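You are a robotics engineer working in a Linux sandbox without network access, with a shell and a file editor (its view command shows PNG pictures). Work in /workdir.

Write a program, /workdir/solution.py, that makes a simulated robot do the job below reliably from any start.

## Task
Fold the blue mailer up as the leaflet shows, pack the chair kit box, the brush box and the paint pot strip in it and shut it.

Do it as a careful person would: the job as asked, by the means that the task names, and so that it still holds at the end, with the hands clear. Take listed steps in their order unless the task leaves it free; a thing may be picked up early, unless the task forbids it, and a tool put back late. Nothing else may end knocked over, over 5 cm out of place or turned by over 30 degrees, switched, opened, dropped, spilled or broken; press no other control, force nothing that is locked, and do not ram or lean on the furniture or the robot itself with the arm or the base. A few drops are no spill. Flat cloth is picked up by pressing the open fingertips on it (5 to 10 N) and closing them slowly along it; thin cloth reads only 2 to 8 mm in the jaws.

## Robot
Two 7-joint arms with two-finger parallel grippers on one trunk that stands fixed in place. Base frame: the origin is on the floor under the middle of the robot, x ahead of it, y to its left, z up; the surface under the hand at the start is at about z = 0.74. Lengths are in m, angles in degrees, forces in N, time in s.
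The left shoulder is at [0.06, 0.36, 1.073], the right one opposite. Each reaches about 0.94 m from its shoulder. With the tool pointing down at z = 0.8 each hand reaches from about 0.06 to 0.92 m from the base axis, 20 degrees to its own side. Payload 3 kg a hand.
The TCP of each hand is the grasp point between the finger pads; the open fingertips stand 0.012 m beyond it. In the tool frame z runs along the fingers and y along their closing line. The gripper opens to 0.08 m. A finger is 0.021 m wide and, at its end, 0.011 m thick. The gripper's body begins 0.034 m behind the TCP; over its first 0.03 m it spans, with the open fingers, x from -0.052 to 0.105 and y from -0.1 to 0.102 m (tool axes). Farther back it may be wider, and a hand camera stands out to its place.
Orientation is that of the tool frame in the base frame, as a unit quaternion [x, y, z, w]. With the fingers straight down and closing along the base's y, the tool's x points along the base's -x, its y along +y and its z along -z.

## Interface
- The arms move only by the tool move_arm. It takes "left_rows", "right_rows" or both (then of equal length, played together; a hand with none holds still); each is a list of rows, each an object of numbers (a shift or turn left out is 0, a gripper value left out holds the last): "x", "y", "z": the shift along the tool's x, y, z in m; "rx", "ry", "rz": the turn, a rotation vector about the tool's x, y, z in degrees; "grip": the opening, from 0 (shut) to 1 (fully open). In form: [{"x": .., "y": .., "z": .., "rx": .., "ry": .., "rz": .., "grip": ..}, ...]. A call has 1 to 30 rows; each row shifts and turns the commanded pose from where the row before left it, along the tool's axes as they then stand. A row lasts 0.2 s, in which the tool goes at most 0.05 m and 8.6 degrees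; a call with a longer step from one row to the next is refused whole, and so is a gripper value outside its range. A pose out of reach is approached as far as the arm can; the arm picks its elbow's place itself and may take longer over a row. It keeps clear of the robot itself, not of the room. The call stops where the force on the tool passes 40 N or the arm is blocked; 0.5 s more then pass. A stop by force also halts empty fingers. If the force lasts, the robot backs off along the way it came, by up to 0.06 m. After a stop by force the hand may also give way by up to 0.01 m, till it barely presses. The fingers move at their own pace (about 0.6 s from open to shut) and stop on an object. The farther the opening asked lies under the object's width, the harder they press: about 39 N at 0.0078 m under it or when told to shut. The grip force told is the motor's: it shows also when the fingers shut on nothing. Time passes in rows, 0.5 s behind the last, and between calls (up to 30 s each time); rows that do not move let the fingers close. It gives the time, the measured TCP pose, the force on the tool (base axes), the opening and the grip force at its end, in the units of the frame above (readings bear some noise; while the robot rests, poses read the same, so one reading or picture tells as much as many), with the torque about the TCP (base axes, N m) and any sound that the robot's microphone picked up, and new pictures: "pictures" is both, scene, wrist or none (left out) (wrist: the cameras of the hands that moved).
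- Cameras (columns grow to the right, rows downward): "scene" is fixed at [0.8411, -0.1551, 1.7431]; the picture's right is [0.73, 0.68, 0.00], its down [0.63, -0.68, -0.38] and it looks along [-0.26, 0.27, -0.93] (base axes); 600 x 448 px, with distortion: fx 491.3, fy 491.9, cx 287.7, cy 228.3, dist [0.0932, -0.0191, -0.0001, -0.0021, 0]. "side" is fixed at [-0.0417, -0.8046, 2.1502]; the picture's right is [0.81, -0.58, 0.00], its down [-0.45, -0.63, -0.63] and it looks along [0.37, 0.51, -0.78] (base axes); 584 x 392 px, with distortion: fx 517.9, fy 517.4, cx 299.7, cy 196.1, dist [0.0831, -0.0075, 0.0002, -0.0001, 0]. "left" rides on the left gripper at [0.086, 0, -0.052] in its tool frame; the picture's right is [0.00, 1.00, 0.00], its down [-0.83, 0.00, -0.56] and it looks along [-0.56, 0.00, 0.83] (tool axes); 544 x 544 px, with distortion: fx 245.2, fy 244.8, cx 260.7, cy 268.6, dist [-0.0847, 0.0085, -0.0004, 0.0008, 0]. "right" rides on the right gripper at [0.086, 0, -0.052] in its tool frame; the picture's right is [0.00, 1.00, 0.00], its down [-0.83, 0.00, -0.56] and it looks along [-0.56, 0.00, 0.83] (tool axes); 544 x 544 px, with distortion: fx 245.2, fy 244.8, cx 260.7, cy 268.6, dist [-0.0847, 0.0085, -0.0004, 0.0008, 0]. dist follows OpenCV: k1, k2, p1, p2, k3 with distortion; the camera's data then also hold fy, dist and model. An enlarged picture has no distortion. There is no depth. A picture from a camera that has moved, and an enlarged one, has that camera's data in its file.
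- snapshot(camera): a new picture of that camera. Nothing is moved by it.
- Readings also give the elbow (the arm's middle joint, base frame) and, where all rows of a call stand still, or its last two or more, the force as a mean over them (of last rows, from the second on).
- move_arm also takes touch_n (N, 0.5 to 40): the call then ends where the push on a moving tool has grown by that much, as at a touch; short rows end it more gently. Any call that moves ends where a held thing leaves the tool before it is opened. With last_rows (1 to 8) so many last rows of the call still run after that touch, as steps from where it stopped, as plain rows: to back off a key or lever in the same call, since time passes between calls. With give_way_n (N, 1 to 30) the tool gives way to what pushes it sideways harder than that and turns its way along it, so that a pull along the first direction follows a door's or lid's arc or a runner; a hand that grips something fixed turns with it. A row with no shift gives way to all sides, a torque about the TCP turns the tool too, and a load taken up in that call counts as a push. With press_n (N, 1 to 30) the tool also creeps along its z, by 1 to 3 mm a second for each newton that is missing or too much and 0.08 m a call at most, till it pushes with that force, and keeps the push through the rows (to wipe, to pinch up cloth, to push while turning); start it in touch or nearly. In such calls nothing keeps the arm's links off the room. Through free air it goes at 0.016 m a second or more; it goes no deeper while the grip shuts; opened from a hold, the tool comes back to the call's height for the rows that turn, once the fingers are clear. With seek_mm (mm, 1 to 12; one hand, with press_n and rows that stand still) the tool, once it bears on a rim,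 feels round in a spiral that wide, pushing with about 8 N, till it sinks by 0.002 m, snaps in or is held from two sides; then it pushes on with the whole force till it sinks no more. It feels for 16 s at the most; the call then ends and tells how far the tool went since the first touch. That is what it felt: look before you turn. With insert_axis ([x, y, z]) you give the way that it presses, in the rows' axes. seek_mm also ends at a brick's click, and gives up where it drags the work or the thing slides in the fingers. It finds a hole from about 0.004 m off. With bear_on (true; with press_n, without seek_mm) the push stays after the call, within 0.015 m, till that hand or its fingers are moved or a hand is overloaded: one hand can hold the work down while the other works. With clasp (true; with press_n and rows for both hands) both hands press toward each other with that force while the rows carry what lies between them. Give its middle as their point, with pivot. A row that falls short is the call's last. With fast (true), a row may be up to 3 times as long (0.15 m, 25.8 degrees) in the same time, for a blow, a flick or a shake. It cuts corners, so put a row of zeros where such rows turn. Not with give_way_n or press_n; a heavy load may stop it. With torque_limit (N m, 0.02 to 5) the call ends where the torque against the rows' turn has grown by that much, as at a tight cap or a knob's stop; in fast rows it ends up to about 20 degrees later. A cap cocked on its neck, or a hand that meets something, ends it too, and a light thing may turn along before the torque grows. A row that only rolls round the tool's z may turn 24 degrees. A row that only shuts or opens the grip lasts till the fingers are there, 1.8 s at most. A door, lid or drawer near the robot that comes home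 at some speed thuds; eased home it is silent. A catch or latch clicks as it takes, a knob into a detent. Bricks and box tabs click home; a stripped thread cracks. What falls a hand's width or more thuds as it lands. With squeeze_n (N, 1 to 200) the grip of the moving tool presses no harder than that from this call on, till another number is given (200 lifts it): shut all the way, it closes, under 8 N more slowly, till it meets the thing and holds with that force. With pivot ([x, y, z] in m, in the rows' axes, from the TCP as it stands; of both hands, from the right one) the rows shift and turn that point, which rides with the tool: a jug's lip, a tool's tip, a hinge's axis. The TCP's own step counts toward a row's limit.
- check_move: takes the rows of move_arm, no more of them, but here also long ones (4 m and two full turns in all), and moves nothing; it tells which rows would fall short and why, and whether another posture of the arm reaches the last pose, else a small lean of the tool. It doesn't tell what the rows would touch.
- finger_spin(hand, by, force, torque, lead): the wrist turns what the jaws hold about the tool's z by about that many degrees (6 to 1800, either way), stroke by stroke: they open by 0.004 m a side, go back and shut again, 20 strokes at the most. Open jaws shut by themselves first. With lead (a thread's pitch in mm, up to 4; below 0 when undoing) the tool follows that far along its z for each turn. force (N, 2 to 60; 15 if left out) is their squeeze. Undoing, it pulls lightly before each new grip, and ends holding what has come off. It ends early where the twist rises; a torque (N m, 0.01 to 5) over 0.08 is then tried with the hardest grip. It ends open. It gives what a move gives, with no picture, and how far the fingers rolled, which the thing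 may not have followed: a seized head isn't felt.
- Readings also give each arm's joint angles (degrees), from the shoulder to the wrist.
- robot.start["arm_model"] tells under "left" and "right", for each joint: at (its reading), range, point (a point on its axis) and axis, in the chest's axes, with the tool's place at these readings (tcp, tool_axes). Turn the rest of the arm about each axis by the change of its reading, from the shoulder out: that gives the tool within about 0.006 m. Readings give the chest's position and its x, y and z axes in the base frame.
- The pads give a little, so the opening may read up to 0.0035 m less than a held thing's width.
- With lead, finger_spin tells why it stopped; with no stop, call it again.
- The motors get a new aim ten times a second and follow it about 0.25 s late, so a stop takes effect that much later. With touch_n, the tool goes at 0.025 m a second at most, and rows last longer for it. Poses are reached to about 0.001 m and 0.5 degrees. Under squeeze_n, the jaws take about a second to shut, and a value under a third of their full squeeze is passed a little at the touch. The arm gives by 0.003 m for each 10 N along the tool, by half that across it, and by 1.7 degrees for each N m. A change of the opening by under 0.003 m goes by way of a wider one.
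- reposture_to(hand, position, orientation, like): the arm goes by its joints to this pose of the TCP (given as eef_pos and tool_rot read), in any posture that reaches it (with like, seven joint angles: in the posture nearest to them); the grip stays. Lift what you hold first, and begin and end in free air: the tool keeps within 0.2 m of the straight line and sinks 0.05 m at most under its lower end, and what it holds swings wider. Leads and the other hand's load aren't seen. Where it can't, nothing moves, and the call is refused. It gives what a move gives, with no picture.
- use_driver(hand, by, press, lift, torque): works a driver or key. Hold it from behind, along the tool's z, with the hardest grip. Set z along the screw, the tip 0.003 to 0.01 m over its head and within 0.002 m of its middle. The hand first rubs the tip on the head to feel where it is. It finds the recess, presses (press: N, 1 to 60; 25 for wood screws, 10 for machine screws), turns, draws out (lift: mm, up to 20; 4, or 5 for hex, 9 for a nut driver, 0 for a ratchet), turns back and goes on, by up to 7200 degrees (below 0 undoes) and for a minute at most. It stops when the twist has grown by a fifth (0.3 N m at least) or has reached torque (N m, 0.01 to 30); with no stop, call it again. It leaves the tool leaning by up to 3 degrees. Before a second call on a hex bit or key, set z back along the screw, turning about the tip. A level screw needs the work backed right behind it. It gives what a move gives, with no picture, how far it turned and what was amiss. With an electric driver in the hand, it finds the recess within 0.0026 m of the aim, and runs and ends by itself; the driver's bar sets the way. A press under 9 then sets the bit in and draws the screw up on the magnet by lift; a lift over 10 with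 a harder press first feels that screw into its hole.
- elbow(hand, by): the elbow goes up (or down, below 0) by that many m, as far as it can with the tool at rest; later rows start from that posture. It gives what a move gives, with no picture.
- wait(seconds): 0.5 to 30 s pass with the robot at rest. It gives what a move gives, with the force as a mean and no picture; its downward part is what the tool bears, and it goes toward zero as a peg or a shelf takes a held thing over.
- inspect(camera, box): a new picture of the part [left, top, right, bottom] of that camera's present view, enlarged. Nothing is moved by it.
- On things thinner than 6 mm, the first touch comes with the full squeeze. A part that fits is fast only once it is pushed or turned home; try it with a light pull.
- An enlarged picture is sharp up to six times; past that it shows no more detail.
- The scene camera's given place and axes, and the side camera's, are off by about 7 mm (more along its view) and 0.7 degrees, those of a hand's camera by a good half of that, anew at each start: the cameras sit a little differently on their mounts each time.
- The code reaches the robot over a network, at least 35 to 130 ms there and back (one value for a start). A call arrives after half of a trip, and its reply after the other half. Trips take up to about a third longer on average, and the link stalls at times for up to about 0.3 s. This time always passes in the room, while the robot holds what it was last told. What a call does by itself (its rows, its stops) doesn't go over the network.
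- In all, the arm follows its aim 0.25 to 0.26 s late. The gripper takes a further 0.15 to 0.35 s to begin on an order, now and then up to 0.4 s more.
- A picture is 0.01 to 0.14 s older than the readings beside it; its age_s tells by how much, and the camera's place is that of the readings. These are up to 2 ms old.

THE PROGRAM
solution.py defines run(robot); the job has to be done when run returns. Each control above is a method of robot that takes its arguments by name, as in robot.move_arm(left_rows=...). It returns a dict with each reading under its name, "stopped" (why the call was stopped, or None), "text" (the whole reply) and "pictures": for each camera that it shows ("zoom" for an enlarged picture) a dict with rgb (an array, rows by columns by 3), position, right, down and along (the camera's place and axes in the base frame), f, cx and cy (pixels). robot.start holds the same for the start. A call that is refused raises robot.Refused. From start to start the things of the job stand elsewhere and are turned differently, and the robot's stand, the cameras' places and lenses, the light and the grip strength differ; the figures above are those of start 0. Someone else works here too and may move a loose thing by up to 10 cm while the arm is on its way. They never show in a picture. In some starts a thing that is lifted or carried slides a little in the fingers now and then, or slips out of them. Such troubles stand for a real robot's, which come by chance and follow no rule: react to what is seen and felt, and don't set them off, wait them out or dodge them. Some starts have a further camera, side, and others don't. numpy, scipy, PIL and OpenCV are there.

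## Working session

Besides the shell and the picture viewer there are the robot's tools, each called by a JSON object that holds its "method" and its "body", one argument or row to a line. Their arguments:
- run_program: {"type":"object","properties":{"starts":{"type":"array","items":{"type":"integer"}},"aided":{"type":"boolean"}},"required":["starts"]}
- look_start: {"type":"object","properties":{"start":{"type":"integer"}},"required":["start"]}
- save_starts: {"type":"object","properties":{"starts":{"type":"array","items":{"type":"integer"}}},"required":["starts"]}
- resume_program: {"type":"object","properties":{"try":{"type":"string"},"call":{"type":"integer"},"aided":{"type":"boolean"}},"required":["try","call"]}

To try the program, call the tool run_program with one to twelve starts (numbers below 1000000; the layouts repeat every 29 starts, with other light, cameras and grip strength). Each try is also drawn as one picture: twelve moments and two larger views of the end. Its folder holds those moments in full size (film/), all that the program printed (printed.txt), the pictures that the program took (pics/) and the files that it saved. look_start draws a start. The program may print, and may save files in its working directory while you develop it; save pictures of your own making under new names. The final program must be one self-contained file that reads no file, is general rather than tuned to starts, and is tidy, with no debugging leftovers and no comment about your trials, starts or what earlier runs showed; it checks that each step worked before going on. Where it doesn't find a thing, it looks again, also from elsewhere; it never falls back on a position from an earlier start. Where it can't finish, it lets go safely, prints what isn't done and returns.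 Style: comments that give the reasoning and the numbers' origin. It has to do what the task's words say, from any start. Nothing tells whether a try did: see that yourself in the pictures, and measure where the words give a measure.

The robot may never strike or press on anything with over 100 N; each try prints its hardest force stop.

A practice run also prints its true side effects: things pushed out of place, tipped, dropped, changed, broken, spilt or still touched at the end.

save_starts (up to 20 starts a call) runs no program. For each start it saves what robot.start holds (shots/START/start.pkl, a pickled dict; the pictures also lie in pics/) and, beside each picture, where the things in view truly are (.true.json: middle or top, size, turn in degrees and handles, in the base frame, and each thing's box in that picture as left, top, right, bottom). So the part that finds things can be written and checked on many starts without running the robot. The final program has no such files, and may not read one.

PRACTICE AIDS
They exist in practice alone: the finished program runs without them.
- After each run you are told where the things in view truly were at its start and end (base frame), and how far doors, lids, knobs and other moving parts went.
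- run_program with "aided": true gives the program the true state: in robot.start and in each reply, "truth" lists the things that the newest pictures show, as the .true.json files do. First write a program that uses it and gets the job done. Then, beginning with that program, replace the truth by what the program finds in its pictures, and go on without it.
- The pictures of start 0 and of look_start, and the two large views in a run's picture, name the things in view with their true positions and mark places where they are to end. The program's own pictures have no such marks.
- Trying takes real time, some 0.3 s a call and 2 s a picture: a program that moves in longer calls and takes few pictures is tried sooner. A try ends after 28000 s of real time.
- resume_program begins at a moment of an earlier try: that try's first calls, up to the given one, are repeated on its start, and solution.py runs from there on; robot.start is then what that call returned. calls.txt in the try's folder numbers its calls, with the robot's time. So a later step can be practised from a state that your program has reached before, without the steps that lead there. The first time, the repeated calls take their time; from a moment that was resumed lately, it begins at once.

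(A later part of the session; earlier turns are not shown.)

{"method": "resume_program", "body": {
  "try": "079_start59",
  "call": 1
}}

```text
start 59: the program ran to its end; ended at 94 s after 64 calls; force stops 0; side effects: none; picture: runs/083_start59/film.png
truly, at the start (base frame, m): blue mailer middle [0.521, 0.128, 0.741], turned -21.0 degrees; chair kit box middle [0.447, -0.168, 0.76], turned -99.0 degrees; blue mailer inside top [0.522, 0.131, 0.743], turned -21.0 degrees; brush box middle [0.531, -0.181, 0.76], turned -99.0 degrees; paint pot strip middle [0.605, -0.193, 0.76], turned -99.0 degrees; packing board middle [0.531, -0.181, 0.746], turned -99.0 degrees; blue mailer left back ear middle [0.45, 0.244, 0.741], turned to 0.0 degrees (shut 90.0, open 0.0); blue mailer back wall middle [0.551, 0.207, 0.741], turned to -0.0 degrees (shut 90.0, open 0.0); blue mailer left outer wall middle [0.407, 0.171, 0.741], turned to -0.0 degrees (shut 90.0, open 0.0); blue mailer left lid wing middle [0.486, 0.321, 0.741], turned to 0.0 degrees (shut 90.0, open 0.0); blue mailer left wall top middle [0.372, 0.185, 0.741], turned to -0.0 degrees (shut 90.0, open 0.0); blue mailer lid middle [0.581, 0.285, 0.741], turned to -0.0 degrees (shut 90.0, open 0.0); blue mailer left inner wall middle [0.339, 0.198, 0.741], turned to -0.0 degrees (shut 90.0, open 0.0); blue mailer left front ear middle [0.39, 0.088, 0.741], turned to -0.0 degrees (shut 90.0, open 0.0); blue mailer front wall middle [0.49, 0.049, 0.741], turned to 0.0 degrees (shut 90.0, open 0.0); blue mailer right back ear middle [0.651, 0.167, 0.741], turned to 0.0 degrees (shut 90.0, open 0.0)
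truly, at the end (base frame, m): blue mailer middle [0.521, 0.128, 0.741], turned -21.0 degrees; chair kit box middle [0.447, -0.168, 0.76], turned -99.0 degrees; blue mailer inside top [0.522, 0.131, 0.743], turned -21.0 degrees; brush box middle [0.531, -0.181, 0.76], turned -99.0 degrees; paint pot strip middle [0.605, -0.193, 0.76], turned -99.0 degrees; packing board middle [0.531, -0.181, 0.746], turned -99.0 degrees; blue mailer left back ear middle [0.45, 0.244, 0.741], turned to 0.0 degrees (shut 90.0, open 0.0); blue mailer left outer wall middle [0.407, 0.171, 0.741], turned to -0.0 degrees (shut 90.0, open 0.0); blue mailer back wall middle [0.551, 0.207, 0.741], turned to -0.0 degrees (shut 90.0, open 0.0); blue mailer left lid wing middle [0.486, 0.321, 0.741], turned to 0.0 degrees (shut 90.0, open 0.0); blue mailer left wall top middle [0.372, 0.185, 0.741], turned to -0.0 degrees (shut 90.0, open 0.0); blue mailer lid middle [0.581, 0.285, 0.741], turned to -0.0 degrees (shut 90.0, open 0.0); blue mailer left inner wall middle [0.339, 0.198, 0.741], turned to -0.0 degrees (shut 90.0, open 0.0); blue mailer left front ear middle [0.39, 0.088, 0.741], turned to -0.0 degrees (shut 90.0, open 0.0); blue mailer front wall middle [0.49, 0.049, 0.741], turned to 0.0 degrees (shut 90.0, open 0.0); blue mailer tuck flap middle [0.61, 0.359, 0.741], turned to -0.0 degrees (shut 90.0, open 0.0)
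truly, parts that move: blue mailer left back ear turns from 90 (shut) to 0 (open) degrees: 0 at the start, 0 to 0 on the way, 0 at the end; blue mailer back wall turns from 90 (shut) to 0 (open) degrees: -0 at the start, -0 to -0 on the way, -0 at the end; blue mailer left outer wall turns from 90 (shut) to 0 (open) degrees: -0 at the start, -0 to -0 on the way, -0 at the end; blue mailer left lid wing turns from 90 (shut) to 0 (open) degrees: 0 at the start, 0 to 0 on the way, 0 at the end; blue mailer left wall top turns from 90 (shut) to 0 (open) degrees: -0 at the start, -0 to -0 on the way, -0 at the end; blue mailer lid turns from 90 (shut) to 0 (open) degrees: -0 at the start, -0 to -0 on the way, -0 at the end; blue mailer left inner wall turns from 90 (shut) to 0 (open) degrees: -0 at the start, -0 to -0 on the way, -0 at the end; blue mailer left front ear turns from 90 (shut) to 0 (open) degrees: -0 at the start, -0 to -0 on the way, -0 at the end
```

```bash
cd /workdir; cat runs/083_start59/log.txt
```

```text
56.1
same [56.1, 56.1, 56.1, 56.1, 56.1, 56.1, 56.1, 56.1] [56.1, 56.1, 56.1, 56.1]
small 1 row [(55, 55.3), (54, 54.0), (53, 53.3), (52, 52.2), (51, 50.7), (50, 50.1), (49, 48.9), (48, 47.9)]
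small 2 [(54, 54.6), (52, 52.2), (50, 50.3), (48, 48.3)]
small 3 [(53, 53.5), (50, 50.4), (47, 47.1), (44, 44.1)]
small 4 [(52, 52.4), (48, 48.4), (44, 44.5), (40, 40.5)]
small 6 [(50, 50.4), (44, 43.7), (38, 38.8), (32, 31.8)]
small 8 [(48, 48.8), (40, 40.7), (32, 32.4), (24, 23.6)]
4 steps [(52, 51.9), (48, 47.7), (44, 43.8), (40, 39.7), (36, 35.8), (32, 31.8)]
4 steps rows 44.1 32.4
END 
```

```bash
cd /workdir; awk '{printf "%s:%.1f ",$1,$2-p; p=$2}' runs/083_start59/calls.txt | fold -w 200
```

```text
1:1.2 2:1.6 3:0.7 4:0.8 5:0.8 6:0.8 7:0.7 8:0.8 9:0.8 10:0.8 11:1.1 12:1.2 13:1.2 14:1.2 15:1.6 16:1.4 17:1.3 18:1.5 19:1.3 20:1.6 21:1.5 22:1.4 23:1.4 24:1.3 25:1.5 26:1.5 27:1.6 28:1.5 29:1.4 30:1.3
 31:1.7 32:1.7 33:1.8 34:1.7 35:1.3 36:1.4 37:1.4 38:1.4 39:1.3 40:1.9 41:1.4 42:1.4 43:2.2 44:2.4 45:1.8 46:2.9 47:1.4 48:1.4 49:2.6 50:2.7 51:2.2 52:2.7 53:1.3 54:1.4 55:1.3 56:1.3 57:1.2 58:1.6 59:
1.3 60:1.3 61:1.4 62:1.4 63:1.5 64:1.6 65:0.1 
```

```bash
cd /workdir; for d in runs/07[5679]_*; do echo -n "$(basename $d) "; grep -m1 -B14 "raise_walls R.*g2\.[0-9] q\[.*\]" $d/log.txt | grep -E "^LOOK" | tail -1 | sed 's/.*|//' | tr '\n' ' '; grep "pin L" $d/log.txt | sed -n 8,12p | grep -m1 -E ",20[0-9]\.[0-9],18" | sed 's/.* q/q/' ; done | sort -k3 -n | tail -n 8; sed -n 20,42p runs/075_start35/log.txt | cut -c1-130; grep -n "def \|^class " dev/sim.py
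```

```text
077_start46  436 190 -91.0 q[14,45,-12,101,44,60,32]
077_start43  530 191 -90.0 q[4,58,-2,75,32,67,44]
077_start47  525 202 -89.0 q[-7,57,11,79,21,63,48]
075_start40  579 226 -91.0 q[6,61,-10,71,37,72,39]
076_start38  583 232 -91.0 q[0,60,-2,71,30,71,42]
076_start39  476 244 -89.0 q[-4,49,2,92,29,60,39]
079_start64  485 304 -92.0 q[0,52,-8,86,34,68,32]
075_start35  485 310 -91.0 q[-5,52,-3,86,30,67,34]
#23 raise_walls L[-240.6,-18.9,230.9] F[0,0,0] g79.6 q[-16,-1,-17,134,23,63,-47]
#24 pin L[-49.0,6.8,59.2] F[0,0,0] g0.0 q[-3,22,-4,134,35,51,23]
#25 pin L[-49.0,7.4,23.7] F[0,0,0] g0.0 q[-3,28,-3,132,37,48,20]
#26 pin L[-49.3,7.8,18.6] F[1,-3,9] g0.0 q[-4,28,-3,132,37,47,20]
#27 pin L[-49.3,7.8,18.3] F[1,-8,26] g0.0 q[-4,29,-3,132,37,47,20]
#28 pin L[-49.3,7.8,18.3] F[1,-4,26] g0.0 q[-4,28,-3,132,38,47,20]
#29 pin L[-49.3,7.7,18.3] F[2,0,25] g0.0 q[-4,28,-3,132,38,46,20]
#30 raise_walls R[62.6,-115.4,8.4] F[0,0,0] g47.6 q[63,51,8,95,-75,46,39]
#31 raise_walls R[61.1,-96.1,7.5] F[0,-1,0] g47.6 q[62,52,7,93,-75,45,38]
#32 raise_walls R[61.6,-83.9,49.4] F[0,0,-1] g3.9 q[55,47,12,95,-66,43,26]
#33 raise_walls R[61.6,-83.9,49.5] F[-1,0,0] g2.4 q[55,47,12,95,-67,43,26]
#34 raise_walls L[-47.1,3.4,67.6] F[0,0,0] g0.0 q[-3,20,-4,135,34,51,24]
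#35 pin L[-67.8,204.3,58.8] F[1,0,0] g0.0 q[-5,47,-4,88,29,70,35]
#36 pin L[-68.5,203.2,23.2] F[1,1,-1] g0.0 q[-5,51,-3,86,30,67,34]
#37 pin L[-68.5,203.2,18.6] F[0,-3,5] g0.0 q[-5,52,-3,86,30,67,34]
#38 pin L[-68.5,203.3,18.2] F[3,-12,25] g0.0 q[-5,52,-3,86,30,67,34]
#39 pin L[-68.5,203.1,18.2] F[1,-2,23] g0.0 q[-5,52,-3,87,30,66,33]
#40 pin L[-68.5,203.1,18.2] F[0,-4,24] g0.0 q[-5,52,-3,87,30,66,33]
#41 raise_walls R[61.0,-6.2,151.5] F[-1,-1,2] g2.3 q[47,41,15,90,-54,46,6]
#42 raise_walls R[61.4,-29.6,141.1] F[-3,0,2] g2.3 q[49,40,15,93,-56,45,10]
#43 lift_off L[-238.6,-22.4,223.4] F[1,-1,0] g0.0 q[-23,0,-9,135,23,62,-47]
#44 raise_walls R[63.1,-61.5,62.5] F[-1,0,2] g2.5 q[40,51,24,88,-40,45,-5]
#45 raise_walls R[62.7,-61.5,59.6] F[0,0,4] g2.5 q[40,51,24,88,-40,45,-5]
5:def rect(x0,x1,y0,y1): return [(x0,y0),(x1,y0),(x1,y1),(x0,y1)]
6:def mir(P,sx=1,sy=1): return [(x*sx,y*sy) for x,y in P]
22:def V(a): return ' '.join(f'{v:.6g}' for v in np.ravel(a))
23:def boxv(x0,x1,y0,y1,z0,z1): return np.array([(x,y,z) for x in(x0,x1) for y in(y0,y1) for z in(z0,z1)],float)
24:def cylv(r,z0,z1,n=14): return np.array([(r*np.cos(a),r*np.sin(a),z) for a in np.arange(n)*2*np.pi/n for z in(z0,z1)])
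25:class Arm:
26:    def __init__(s,m):
29:    def fk(s,q):
35:    def ik(s,p,R,q=None,n=12):
44:    def balls(s,q):
46:        def cap(a,b,r): out.extend([(*(a+(b-a)*t),r) for t in np.linspace(0,1,4)])
52:class Sim:
54:    def __init__(s,edge=0.452,c=(0.458,0.1),yaw=-90,start=25,mu=0.4,kc=0.145,weak=0.85,board=(0.6,-0.33,0),items=False,exc=1):
56:        def geom(name,v,extra=''):
60:        def panel(n,org):
111:    def save(s,f): pickle.dump(dict(d=copy.copy(s.d),sp=s.m.qpos_spring.copy(),o={k:getattr(s,k) for k in('cmd','grip','bear','sq','arm','e')}),open(f,'wb'))
112:    def load(s,f):
114:    def preset(s,c,yaw,**A):
122:    def pose(s,n): b=s.d.body(n); return b.xpos.copy(),b.xmat.reshape(3,3).copy()
123:    def force(s,h):
125:    def tick(s,tgt):
134:    def watch(s):
142:    def run(s,T,to=None,press=None):
155:    def reach(s):
166:    def move_arm(s,left_rows=None,right_rows=None,touch_n=None,press_n=None,bear_on=False,insert_axis=(0,0,1),squeeze_n=None,pictures=None,fast=False):
189:    def snapshot(s,camera=None): return s.read()
190:    def wait(s,seconds): s.run(min(seconds,1)); return s.read()
191:    def read(s,stop=None):
196:        def thing(n,k):
200:    def report(s):
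208:    def shot(s,tag=''):
210:    def draw(s,az,el,tag=''):
227:    def sheet(s,cols=4,f='/workdir/tmp/s.png'):
```

```bash
cd /workdir; ls; ls dev dev/src; wc -l dev/src/*
```

```text
__pycache__
dev
pics
runs
shots
solution.py
start0
tmp
dev:
build
ch.py
ch_old.py
ch_old2.py
e1.py
e10.py
e11.py
e12.py
e13.py
e14.py
e15.py
e16.py
e17.py
e18.py
e19.py
e2.py
e20.py
e21.py
e22.py
e23.py
e24.py
e25.py
e26.py
e27.py
e28.py
e29.py
e3.py
e30.py
e31.py
e4.py
e5.py
e6.py
e7.py
e8.py
e9.py
ed.py
f
final
lay.py
layouts.py
layouts2.py
lg
lib.py
lint.py
mk.sh
ortho.py
pics
real.py
rs.py
rs2.py
rsum
sheet.py
sim.py
sm
src
t1.py
v
vis0.py
vt.py

dev/src:
a_base.py
b_card.py
c_eyes.py
c_spy.py
c_truth.py
c_vision.py
d_plan.py
e_job.py
m.py
m_survey.py
z_dev.py
   263 dev/src/a_base.py
    86 dev/src/b_card.py
   267 dev/src/c_eyes.py
    38 dev/src/c_spy.py
    26 dev/src/c_truth.py
   193 dev/src/c_vision.py
   134 dev/src/d_plan.py
   852 dev/src/e_job.py
    14 dev/src/m.py
     2 dev/src/m_survey.py
    87 dev/src/z_dev.py
  1962 total
```

```bash
cd /workdir; sed -n 1,420p dev/src/e_job.py
```

```text
# ------------------------------------------------------------------------- poses at the card

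def lookout(side, shift=(0, 0, 0)):
    """From here the hand's camera sees the whole box, and the hand is clear of the other one."""
    return camera_pose(np.array([side * 227.0, -66.0, 320.0]) + shift, np.array([0.0, 50.0, 115.0]))


def across(side, lean, pitch=0.0):
    """Tool axes with the closing line across a side wall and the body leaning outward."""
    return rot(X, pitch) @ rot(Y, side * lean) @ axes(-Z, -X)


def aside(side):
    """Half way between the lookout and the poses with the camera on top, so the wrist turns the near way."""
    return Pose((side * 240, -20, 230), across(side, 25))


def resting(point, R, gap=None):
    """The pose in which the lowest corner of the shut fingertips is as high as the point."""
    return tip(np.asarray(point) + Z * (FINGER_HALF * abs(R[2, 0]) + FINGER_THICK * abs(R[2, 1])), R, gap=gap)


class Pinch:
    """A grip on the front wall, near one end of it and leaning outward to make room for the other hand."""

    def __init__(self, side, x=58.0, height=57.0, lean=30.0):
        self.side, self.x, self.height, self.lean = side, x, height, lean

    def pose(self, angle, y=-HALF_DEPTH, z=HALF_CARD):
        """The hand's pose when the wall stands at the angle over its crease at (y, z)."""
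        c, s = cs(angle)
        R = rot(X, 90 - angle) @ rot(Y, self.side * self.lean) @ axes(-Z, -self.side * Y)
        return Pose((self.side * self.x, y - self.height * c, z + self.height * s), R)

    def fork(self, angle, slope, depth, below, gap):
        """Open jaws, sloping down toward the wall; the lower pad reaches depth past its edge, below it."""
        (c, s), (C, S) = cs(angle), cs(slope)
        along, off = depth - FINGER_END, gap / 2 - below
        return Pose((self.side * self.x, -HALF_DEPTH - FRONT_HEIGHT * c - HALF_CARD * s + along * C + off * S,
                     HALF_CARD + FRONT_HEIGHT * s - HALF_CARD * c - along * S + off * C), self.pose(slope).R, gap)


def level_hand(side, slope):
    """Tool axes of a hand that comes level from the side to grip a flap that rises at this slope."""
    return rot(X, slope - 90) @ leaning(outward(side), 90)


def tuck_pose(side, back, lid, tuck, stretch=0.0, least=0.0):
    """A grip on the side of the tuck flap, 48 from its crease, for these angles of the three creases."""
    slope = back + lid + tuck
    return Pose((side * 60, *(on_lid(back, lid, LID_LENGTH) + (48 + stretch) * np.array(cs(slope)))),
                level_hand(side, max(slope, least)))


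def grasp_pose(thing, y, z):
    """Jaws across the thing, y off its middle and z over the table; leaning if it lies beyond the arm's reach."""
    p = ROOM.local(thing.point((0, y, z)))
    out = p[:2] - SHOULDER[RIGHT]
    lean = np.degrees(np.arcsin(np.clip((np.linalg.norm(out) + 5 - REACH) / WRIST, 0, 0.25)))
    return Pose(p, rot((out[1], -out[0], 0), lean) @ rot(Z, (thing.yaw + 45) % 180 - 45) @ axes(-Z, Y))


def tipped(y, z, angle):
    """Where (y, z) goes when the floor panel is tipped up about its back crease."""
    c, s = cs(angle)
    return HALF_DEPTH - (HALF_DEPTH - y) * c + z * s, (HALF_DEPTH - y) * s + z * c


# ----------------------------------------------------------------------------------- the job

class Job:
    OVERHANG = 32.0      # of the front wall past the table's edge: room for a finger under it

    def __init__(self, robot):
        self.arms = Arms(robot)
        self.eyes = Eyes(self.arms)
        self.fold = dict(FLAT)       # the creases' angles as last seen or as expected
        self.pinch = None            # the grip that holds the box now
        self.edge = self.front_at_rest = None

    @property
    def box(self):
        return self.arms.frame

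    def lid_angles(self):
        return self.fold['back wall'], self.fold['lid'], self.fold['tuck flap']

    def expect(self, angles):
        self.fold.update(angles)

    def look(self, *loose, was=None):
        """Measures the box's place and the loose creases, which may also still be as they were."""
        arms = self.arms
        folds = [self.fold] + ([{**self.fold, **{name: was[name] for name in loose}}] if was and loose else [])
        shifts = [(0, 0, 0), (0, -50, 30), (0, 60, 30)]
        if any(name.endswith('ear') for name in loose):      # from the first, a flat front ear is seen edge on
            shifts.reverse()
        for shift in shifts:
            free = [side for side in NAME if not self.is_holder(side)]
            arms.together({side: [lookout(side, shift).opened(80)] for side in free})
            for side in free:
                arms.relax(side)
            fit = self.eyes.fit_box(free, self.box, folds, loose)
            if fit:
                arms.frame = fit[0]
                self.fold.update(fit[1])
                if self.pinch:
                    self.pinch.x = abs(arms.pose(self.pinch.side).p[0])
                return
            self.let_go()
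        raise Trouble('the box is not to be seen')

    def withdraw(self):
        """After trouble: sets down or lets go what the hands hold, and takes them away along their fingers."""
        arms = self.arms
        for side in sorted(NAME, key=self.is_holder):
            arms.catch_up(side)
            with contextlib.suppress(Trouble):
                if arms.holds_thing(side):
                    arms.go(side, arms.aimed(side).moved(z=20 - arms.aimed(side).p[2]), step=10, touch_n=5)
                    arms.grip(side, arms.gap(side) + 12)
                elif self.is_holder(side) and arms.holds_card(side):
                    self.let_go()
            with contextlib.suppress(Trouble):
                arms.grip(side, 32 if 1.5 < arms.gap(side) < 12 else None, squeeze_n=200)
                if arms.aimed(side).p[2] < 200:
                    clear = arms.aimed(side).back(70)
                    arms.go(side, clear, clear.moved(z=max(200 - clear.p[2], 0)), step=20)
        if self.pinch:
            self.pinch = None
            self.expect({'front wall': self.front_at_rest})

    def do(self, what, act, *loose):
        """Does a step as far as it goes, and then looks at the creases that it moves."""
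        was = dict(self.fold)
        try:
            act()
        except Trouble as trouble:
            print(f'Trying to {what}: {trouble}.')
            self.withdraw()
            with contextlib.suppress(Trouble):
                self.arms.together({side: [aside(side)] for side in NAME})
        self.look(*loose, was=was)

    def attempt(self, what, act, loose, done):
        for _ in range(3):
            self.do(what, act, *loose)
            if done():
                return
        raise Trouble(f'three tries to {what} have failed')

    def is_holder(self, side):
        return self.pinch is not None and self.pinch.side == side

    def folded(self, least, *creases):
        return all(self.fold[name] > least for name in creases)

    # ------------------------------------------------------------------- sliding the blank

    def blank_goal(self):
        x = self.edge - self.OVERHANG + HALF_DEPTH + FRONT_HEIGHT
        return best_place(self.eyes.clearance, [x], [-90.0], outline_points(20) @ ((1.05, 0, 0), (0, 1, 0)))[0]

    def blank_at_edge(self):
        goal = self.blank_goal()
        return abs(self.box.x - goal.x) < 7 and -10 < self.box.y - goal.y < 30 and abs(wrap(self.box.yaw + 90)) < 4

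    def carry(self, cage, frames):
        arms, blank = self.arms, self.box
        low = 1.5        # higher, a fingertip may ride up on the card; lower, it may stick to the table
        half_way = frames[len(frames) // 2].yaw
        half_way = blank.yaw + wrap(half_way - blank.yaw)
        # The fingertips stay square to the card; of the four ways, that with most travel in the wrist.
        turns = {side: 90 * round((roll - half_way) / 90) for side, roll in ((LEFT, 30), (RIGHT, 75))}

        def corner(frame, side, out, z, gap=None):       # a hand leans about the corner of its fingertips
            (place, way), square = cage[side], rot(Z, turns[side]) @ axes(-Z, Y)
            lean, _ = reach_corner(side, frame.point((*place, 0))[:2], frame.R[:2, :2] @ way)
            x, y, _ = square.T @ (*(-FINGER_THICK * way), 0)
            return tip((*(place + (out - FINGER_THICK) * way), z), rot((way[1], -way[0], 0), lean) @ square, x, y, gap)

        def both(*spots, **options):
            return arms.together({side: [corner(self.box, side, *spot) for spot in spots] for side in NAME}, **options)

        self.turn_wrists({side: blank.pose(corner(blank, side, 12, 130)) for side in NAME})
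        both((12, 130, 0), (12, 40))
        if not self.eyes.blank_still_at(blank):
            return both((12, 130))
        both((12, 15))
        both((12, 5), step=8)
        slide = {side: [ROOM.local_pose(frame.pose(corner(frame, side, 1, low))) for frame in frames] for side in NAME}
        if (both((12, low), (1, low), step=4, touch_n=16)
                or arms.together(slide, step=9, turn=2.6, frame=ROOM, touch_n=16)):
            raise Trouble('a fingertip has caught')
        arms.frame = frames[-1]
        both((6, 2), (10, 25), step=8)
        both((25, 130))

    def turn_wrists(self, goals):
        """Goes to downward poses by way of the wrists' middle, so that neither turns into its stop."""
        self.arms.together({side: [Pose(ROOM.local((goal.p + self.arms.aim[side].p) / 2), rot(Z, 45) @ axes(-Z, Y)),
                                   ROOM.local_pose(goal)] for side, goal in goals.items()}, frame=ROOM)

    def bring_blank(self):
        """Slides the blank to the table's edge, with its front wall toward the robot."""
        for _ in range(12):
            if self.blank_at_edge():
                return
            plan = plan_carry(self.box, self.blank_goal(), self.edge, self.eyes.clearance)
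            if not plan:
                raise Trouble('no two corners of the blank are in reach')
            try:
                self.carry(*plan)
            except Trouble as trouble:
                print(f'Sliding the blank: {trouble}.')
                self.withdraw()
            self.arms.frame = self.eyes.find_blank(self.box)
            for side in NAME:
                self.arms.relax(side)
        raise Trouble('the blank does not come to the edge')

    # ---------------------------------------------------------------------- holding the box

    def pin(self, side, x, y, azimuth):
        """Holds the flat card down at (x, y) with the shut fingers, leaning out of the other hand's way."""
        arms, R = self.arms, leaning(azimuth, 32)
        arms.go(side, resting((x, y, 110), R, gap=0), resting((x, y, 40), R))
        arms.relax(side)
        arms.go(side, resting((x, y, 8), R), step=10)
        arms.press(side, 6)
        arms.press(side, 25, bear_on=True)
        for _ in range(2):       # a leaning hand also pushes sideways, by 3.5 N for each mm it is off
            drift = arms.force(side) * (1, 1, 0)
            if np.linalg.norm(drift) > 2:
                arms.go(side, *[arms.aimed(side).moved(*drift / 3.5)] * 3, press_n=25, bear_on=True,
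                        insert_axis=[float(v) for v in R.T @ -Z])

    def lift_off(self, side, out=80.0):
        here = self.arms.aimed(side)
        self.arms.go(side, here.moved(z=20), here.moved(x=side * out, z=130), aside(side))

    def check_pinch(self, side, what):
        if not self.arms.holds_card(side):
            raise Trouble(f'the {what} is not in the jaws')

    def bear_down(self):
        self.check_pinch(self.pinch.side, 'front wall')
        self.arms.press(self.pinch.side, 5, rows=4)
        self.arms.press(self.pinch.side, 10, rows=3, bear_on=True)

    def hold(self, side):
        """Has this hand hold the box by its front wall and press it to the table."""
        if self.is_holder(side):
            return
        if self.pinch:
            self.let_go()
            self.look()
        if self.fold['front wall'] < 60:         # too low for the hand's body
            self.overfold_front()
            self.look('front wall', 'back wall')
        arms, pinch = self.arms, Pinch(side)
        pose = pinch.pose(min(self.fold['front wall'] + 2, 88))
        arms.go(side, pose.back(60).moved(z=30).opened(48), pose.back(40))
        arms.go(side, pose, step=20)
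        arms.grip(side, 0)
        self.check_pinch(side, 'front wall')
        self.pinch = pinch
        arms.go(side, pinch.pose(90))
        self.bear_down()
        self.expect({'front wall': 90})

    def let_go(self):
        if self.pinch:
            arms, side = self.arms, self.pinch.side
            arms.go(side, self.pinch.pose(max(self.front_at_rest, 64)))
            arms.grip(side, 32)
            arms.go(side, arms.aimed(side).back(70), lookout(side))
            self.pinch = None
            self.expect({'front wall': self.front_at_rest})

    def make_room(self, areas, hands=()):
        """Slides the held box to where it and these areas round it are clear, and these poses in reach."""
        arms, pinch, angle = self.arms, self.pinch, self.fold['front wall']
        areas = areas + [area(RIGHT, -135, 135, 50, 245, high=True)]        # under the lid
        areas += [area(side, 0, 228 if self.fold[part(side, 'outer wall')] < 20 else 135, -60, 60) for side in NAME]
        goal, cost = best_place(self.eyes.clearance, np.arange(self.edge + 67, 680, 6), np.arange(-102.0, -65, 6),
                                np.vstack(areas), hands)
        if cost(self.box) > cost(goal) + 25 or self.box.x < self.edge + 60:
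            arms.go(pinch.side, pinch.pose(angle, z=2.5))
            arms.frame = goal
            arms.go(pinch.side, pinch.pose(angle, z=2.5), pinch.pose(angle), step=15, turn=3)
            self.bear_down()

    def tuck_approach(self, side):
        """The poses that lead to the grip on the tuck flap."""
        grip = tuck_pose(side, *self.lid_angles(), least=60 if self.fold['lid'] < -20 else 0)     # clear of the table
        return [grip.moved(x=side * 100, y=-30, z=90).opened(80), grip.moved(x=side * 55, z=8), grip]

    def room_for_tuck(self, side, *areas):
        poses = self.tuck_approach(side)
        y = poses[-1].p[1]
        self.make_room([area(side, 90, 190, y - 100, y + 70), area(side, 90, 330, y - 60, y + 30), *areas],
                       [(side, pose) for pose in poses])

    def take_tuck(self, side):
        self.arms.go(side, aside(side), *self.tuck_approach(side), step=30)
        self.arms.grip(side, 0)
        self.check_pinch(side, 'tuck flap')

    def swing(self, side, *keys, count=8):
        """Leads the held tuck flap through these (back wall, lid, tuck, stretch)."""
        self.arms.go(side, *[tuck_pose(side, *key) for key in between(keys, count)], step=15)

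    def drop_tuck(self, side):
        self.arms.grip(side, 64)
        here = self.arms.aimed(side)
        self.arms.go(side, here.back(100), here.back(140).moved(z=80), aside(side))

    # ------------------------------------------------------------------------ front and back

    def raise_walls(self):
        """Forks the front wall up at the table's edge, then turns the floor over onto the pinned lid."""
        arms, pinch = self.arms, Pinch(RIGHT, x=62.0, height=57.5, lean=0.0)
        start, slope, end = self.fold['front wall'], 48.0, 56.0
        arms.go(LEFT, aside(LEFT))
        self.pin(LEFT, -45, 5, 150)
        fork = pinch.fork(start, slope, 22, 4, 48)
        arms.go(RIGHT, fork.moved(y=-21, z=110).opened(48), fork.moved(y=-21), step=30)
        arms.go(RIGHT, fork, step=8)
        arms.go(RIGHT, *[pinch.fork(*key, 0, 48) for key in between([(start, slope, 22), (end, end, 20)], 11)],
                *[pinch.fork(end, end, 20, 0, gap) for gap in (38, 28, 18, 10, 3)])
        arms.grip(RIGHT, 0)
        self.expect({'front wall': 28})
        self.check_pinch(RIGHT, 'front wall')
        arms.go(LEFT, arms.aimed(LEFT).moved(z=20), arms.aimed(LEFT).moved(z=60))
        if self.box.x > 540:     # on a far table the lid is only in reach while the floor overhangs
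            held = arms.aimed(RIGHT)
            arms.frame = Frame(max(self.box.x - 100, 535), self.box.y, self.box.yaw)
            arms.go(RIGHT, held, step=12)
        self.pin(LEFT, -62, 200, 150)

        def page(angle):     # the floor turned up about its back crease, the hand nearly as it was
            return pinch.pose(end + angle / 21, *tipped(-HALF_DEPTH - 0.5, HALF_CARD, angle))

        # Turned by 128, the back wall stays at about 50 once the floor lies flat again.
        arms.go(RIGHT, *map(page, np.linspace(5, 128, 22)), *map(page, np.linspace(123, 60, 10)))
        self.check_pinch(RIGHT, 'front wall')
        self.lift_off(LEFT)
        box = self.box
        arms.frame = Frame(max(box.x + 15, self.edge + 75), box.y, box.yaw)
        arms.go(RIGHT, pinch.pose(80, z=6), step=8, turn=3)
        arms.press(RIGHT, 5, rows=10)
        pinch.height = (arms.pose(RIGHT).p[2] - HALF_CARD) / cs(80)[1]      # the wall slips a little in the jaws
        arms.go(RIGHT, pinch.pose(80))
        self.pinch, self.front_at_rest = pinch, 45.0
        self.expect({'front wall': 80, 'back wall': 51})
        self.bear_down()
        self.room_for_tuck(LEFT)

    def crease_lid(self):
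        """With the tuck flap for a handle, folds the back wall far in, the lid back and the tuck in.

        The lid then hangs back, out of the hands' way, and its weight no longer opens the back wall.
        """
        self.hold(RIGHT)
        self.take_tuck(LEFT)
        back, lid, tuck = self.lid_angles()
        # Wall and lid are one straight strut.  It kinks the right way if it is pushed together while the
        # wall is still near its rest and the tuck is bent backward: to 22 over level, if the wrist goes so far.
        slope = max(22, back + lid + tuck - (self.arms.spare_roll(LEFT) - 2.5) / 1.15)
        kinked = (back + 19, -33, slope + 14 - back, 0)
        keys = [(back + 2, 0, slope - 2 - back, 2), kinked] if lid > -20 else [kinked]
        self.swing(LEFT, (back, lid, tuck, 0), *keys, count=6)
        self.swing(LEFT, kinked, (99, -50, -10, 0), count=8)
        self.swing(LEFT, (99, -50, -10, 0), (138, -100, 40, 0), count=14)
        self.swing(LEFT, (138, -100, 40, 0), (112, -95, 88, 0), (70, -45, 48, 0))
        self.check_pinch(LEFT, 'tuck flap')
        self.drop_tuck(LEFT)
        self.expect({'back wall': 62, 'lid': -47, 'tuck flap': 42})

    def overfold_front(self):
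        """Presses the front wall down to about 148, from where it springs back to nearly upright."""
        arms, R = self.arms, across(RIGHT, 12)
        arms.go(LEFT, aside(LEFT))
        self.pin(LEFT, -140, -10, 180)
        self.let_go()

        def on_wall(angle):
            c, s = cs(angle)
            y, z = -HALF_DEPTH - 54 * c - HALF_CARD * s, HALF_CARD + 54 * s - HALF_CARD * c
            return tip((42, y, z), R, x=-FINGER_HALF)

        c, s = cs(min(self.fold['front wall'], 48))
        under = tip((42, -HALF_DEPTH - FRONT_HEIGHT * c - 30, FRONT_HEIGHT * s - 13), R)
        arms.go(RIGHT, under.moved(z=75).opened(0), under)
        arms.go(RIGHT, on_wall(90), *map(on_wall, np.linspace(97, 138, 7)), step=10)
        arms.press(RIGHT, 8, 16, 24, way=unit((0, 0.3, -0.95)))
        arms.go(RIGHT, *map(on_wall, np.linspace(135, 90, 7)), tip((42, -85, 50), R), tip((42, -85, 110), R), step=15)
        arms.go(RIGHT, lookout(RIGHT))
        self.lift_off(LEFT)
        self.front_at_rest = 83.0
        self.expect({'front wall': 83})

    # ---------------------------------------------------------------------------- side walls

    def fold_ear(self, side, end):
        """One finger of the open jaws sweeps the ear round to 171; it springs back to about 85."""
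        wall = self.fold[END[end] + ' wall']
        yields = wall < 75       # a back wall that no side holds yet gives way to the push
        # Through the ear, the finger first drags such a wall upright and later pushes it back.
        turns = (0, 15, 70, 110, 171) if yields else (90, 171)
        walls = (wall, 80, 84, 68, wall - 16) if yields else (wall + 2, wall)
        R, gap = across(side, 20, 10 if end == BACK and not yields else 0), 44

        def finger(x, y, z):
            return tip((side * x, end * y, z), R, y=side * (gap + FINGER_THICK) / 2)

        def on_ear(angle):       # 33 from the ear's crease and 28 up the wall
            (c, s), (C, S) = cs(angle), cs(np.interp(angle, turns, walls))
```

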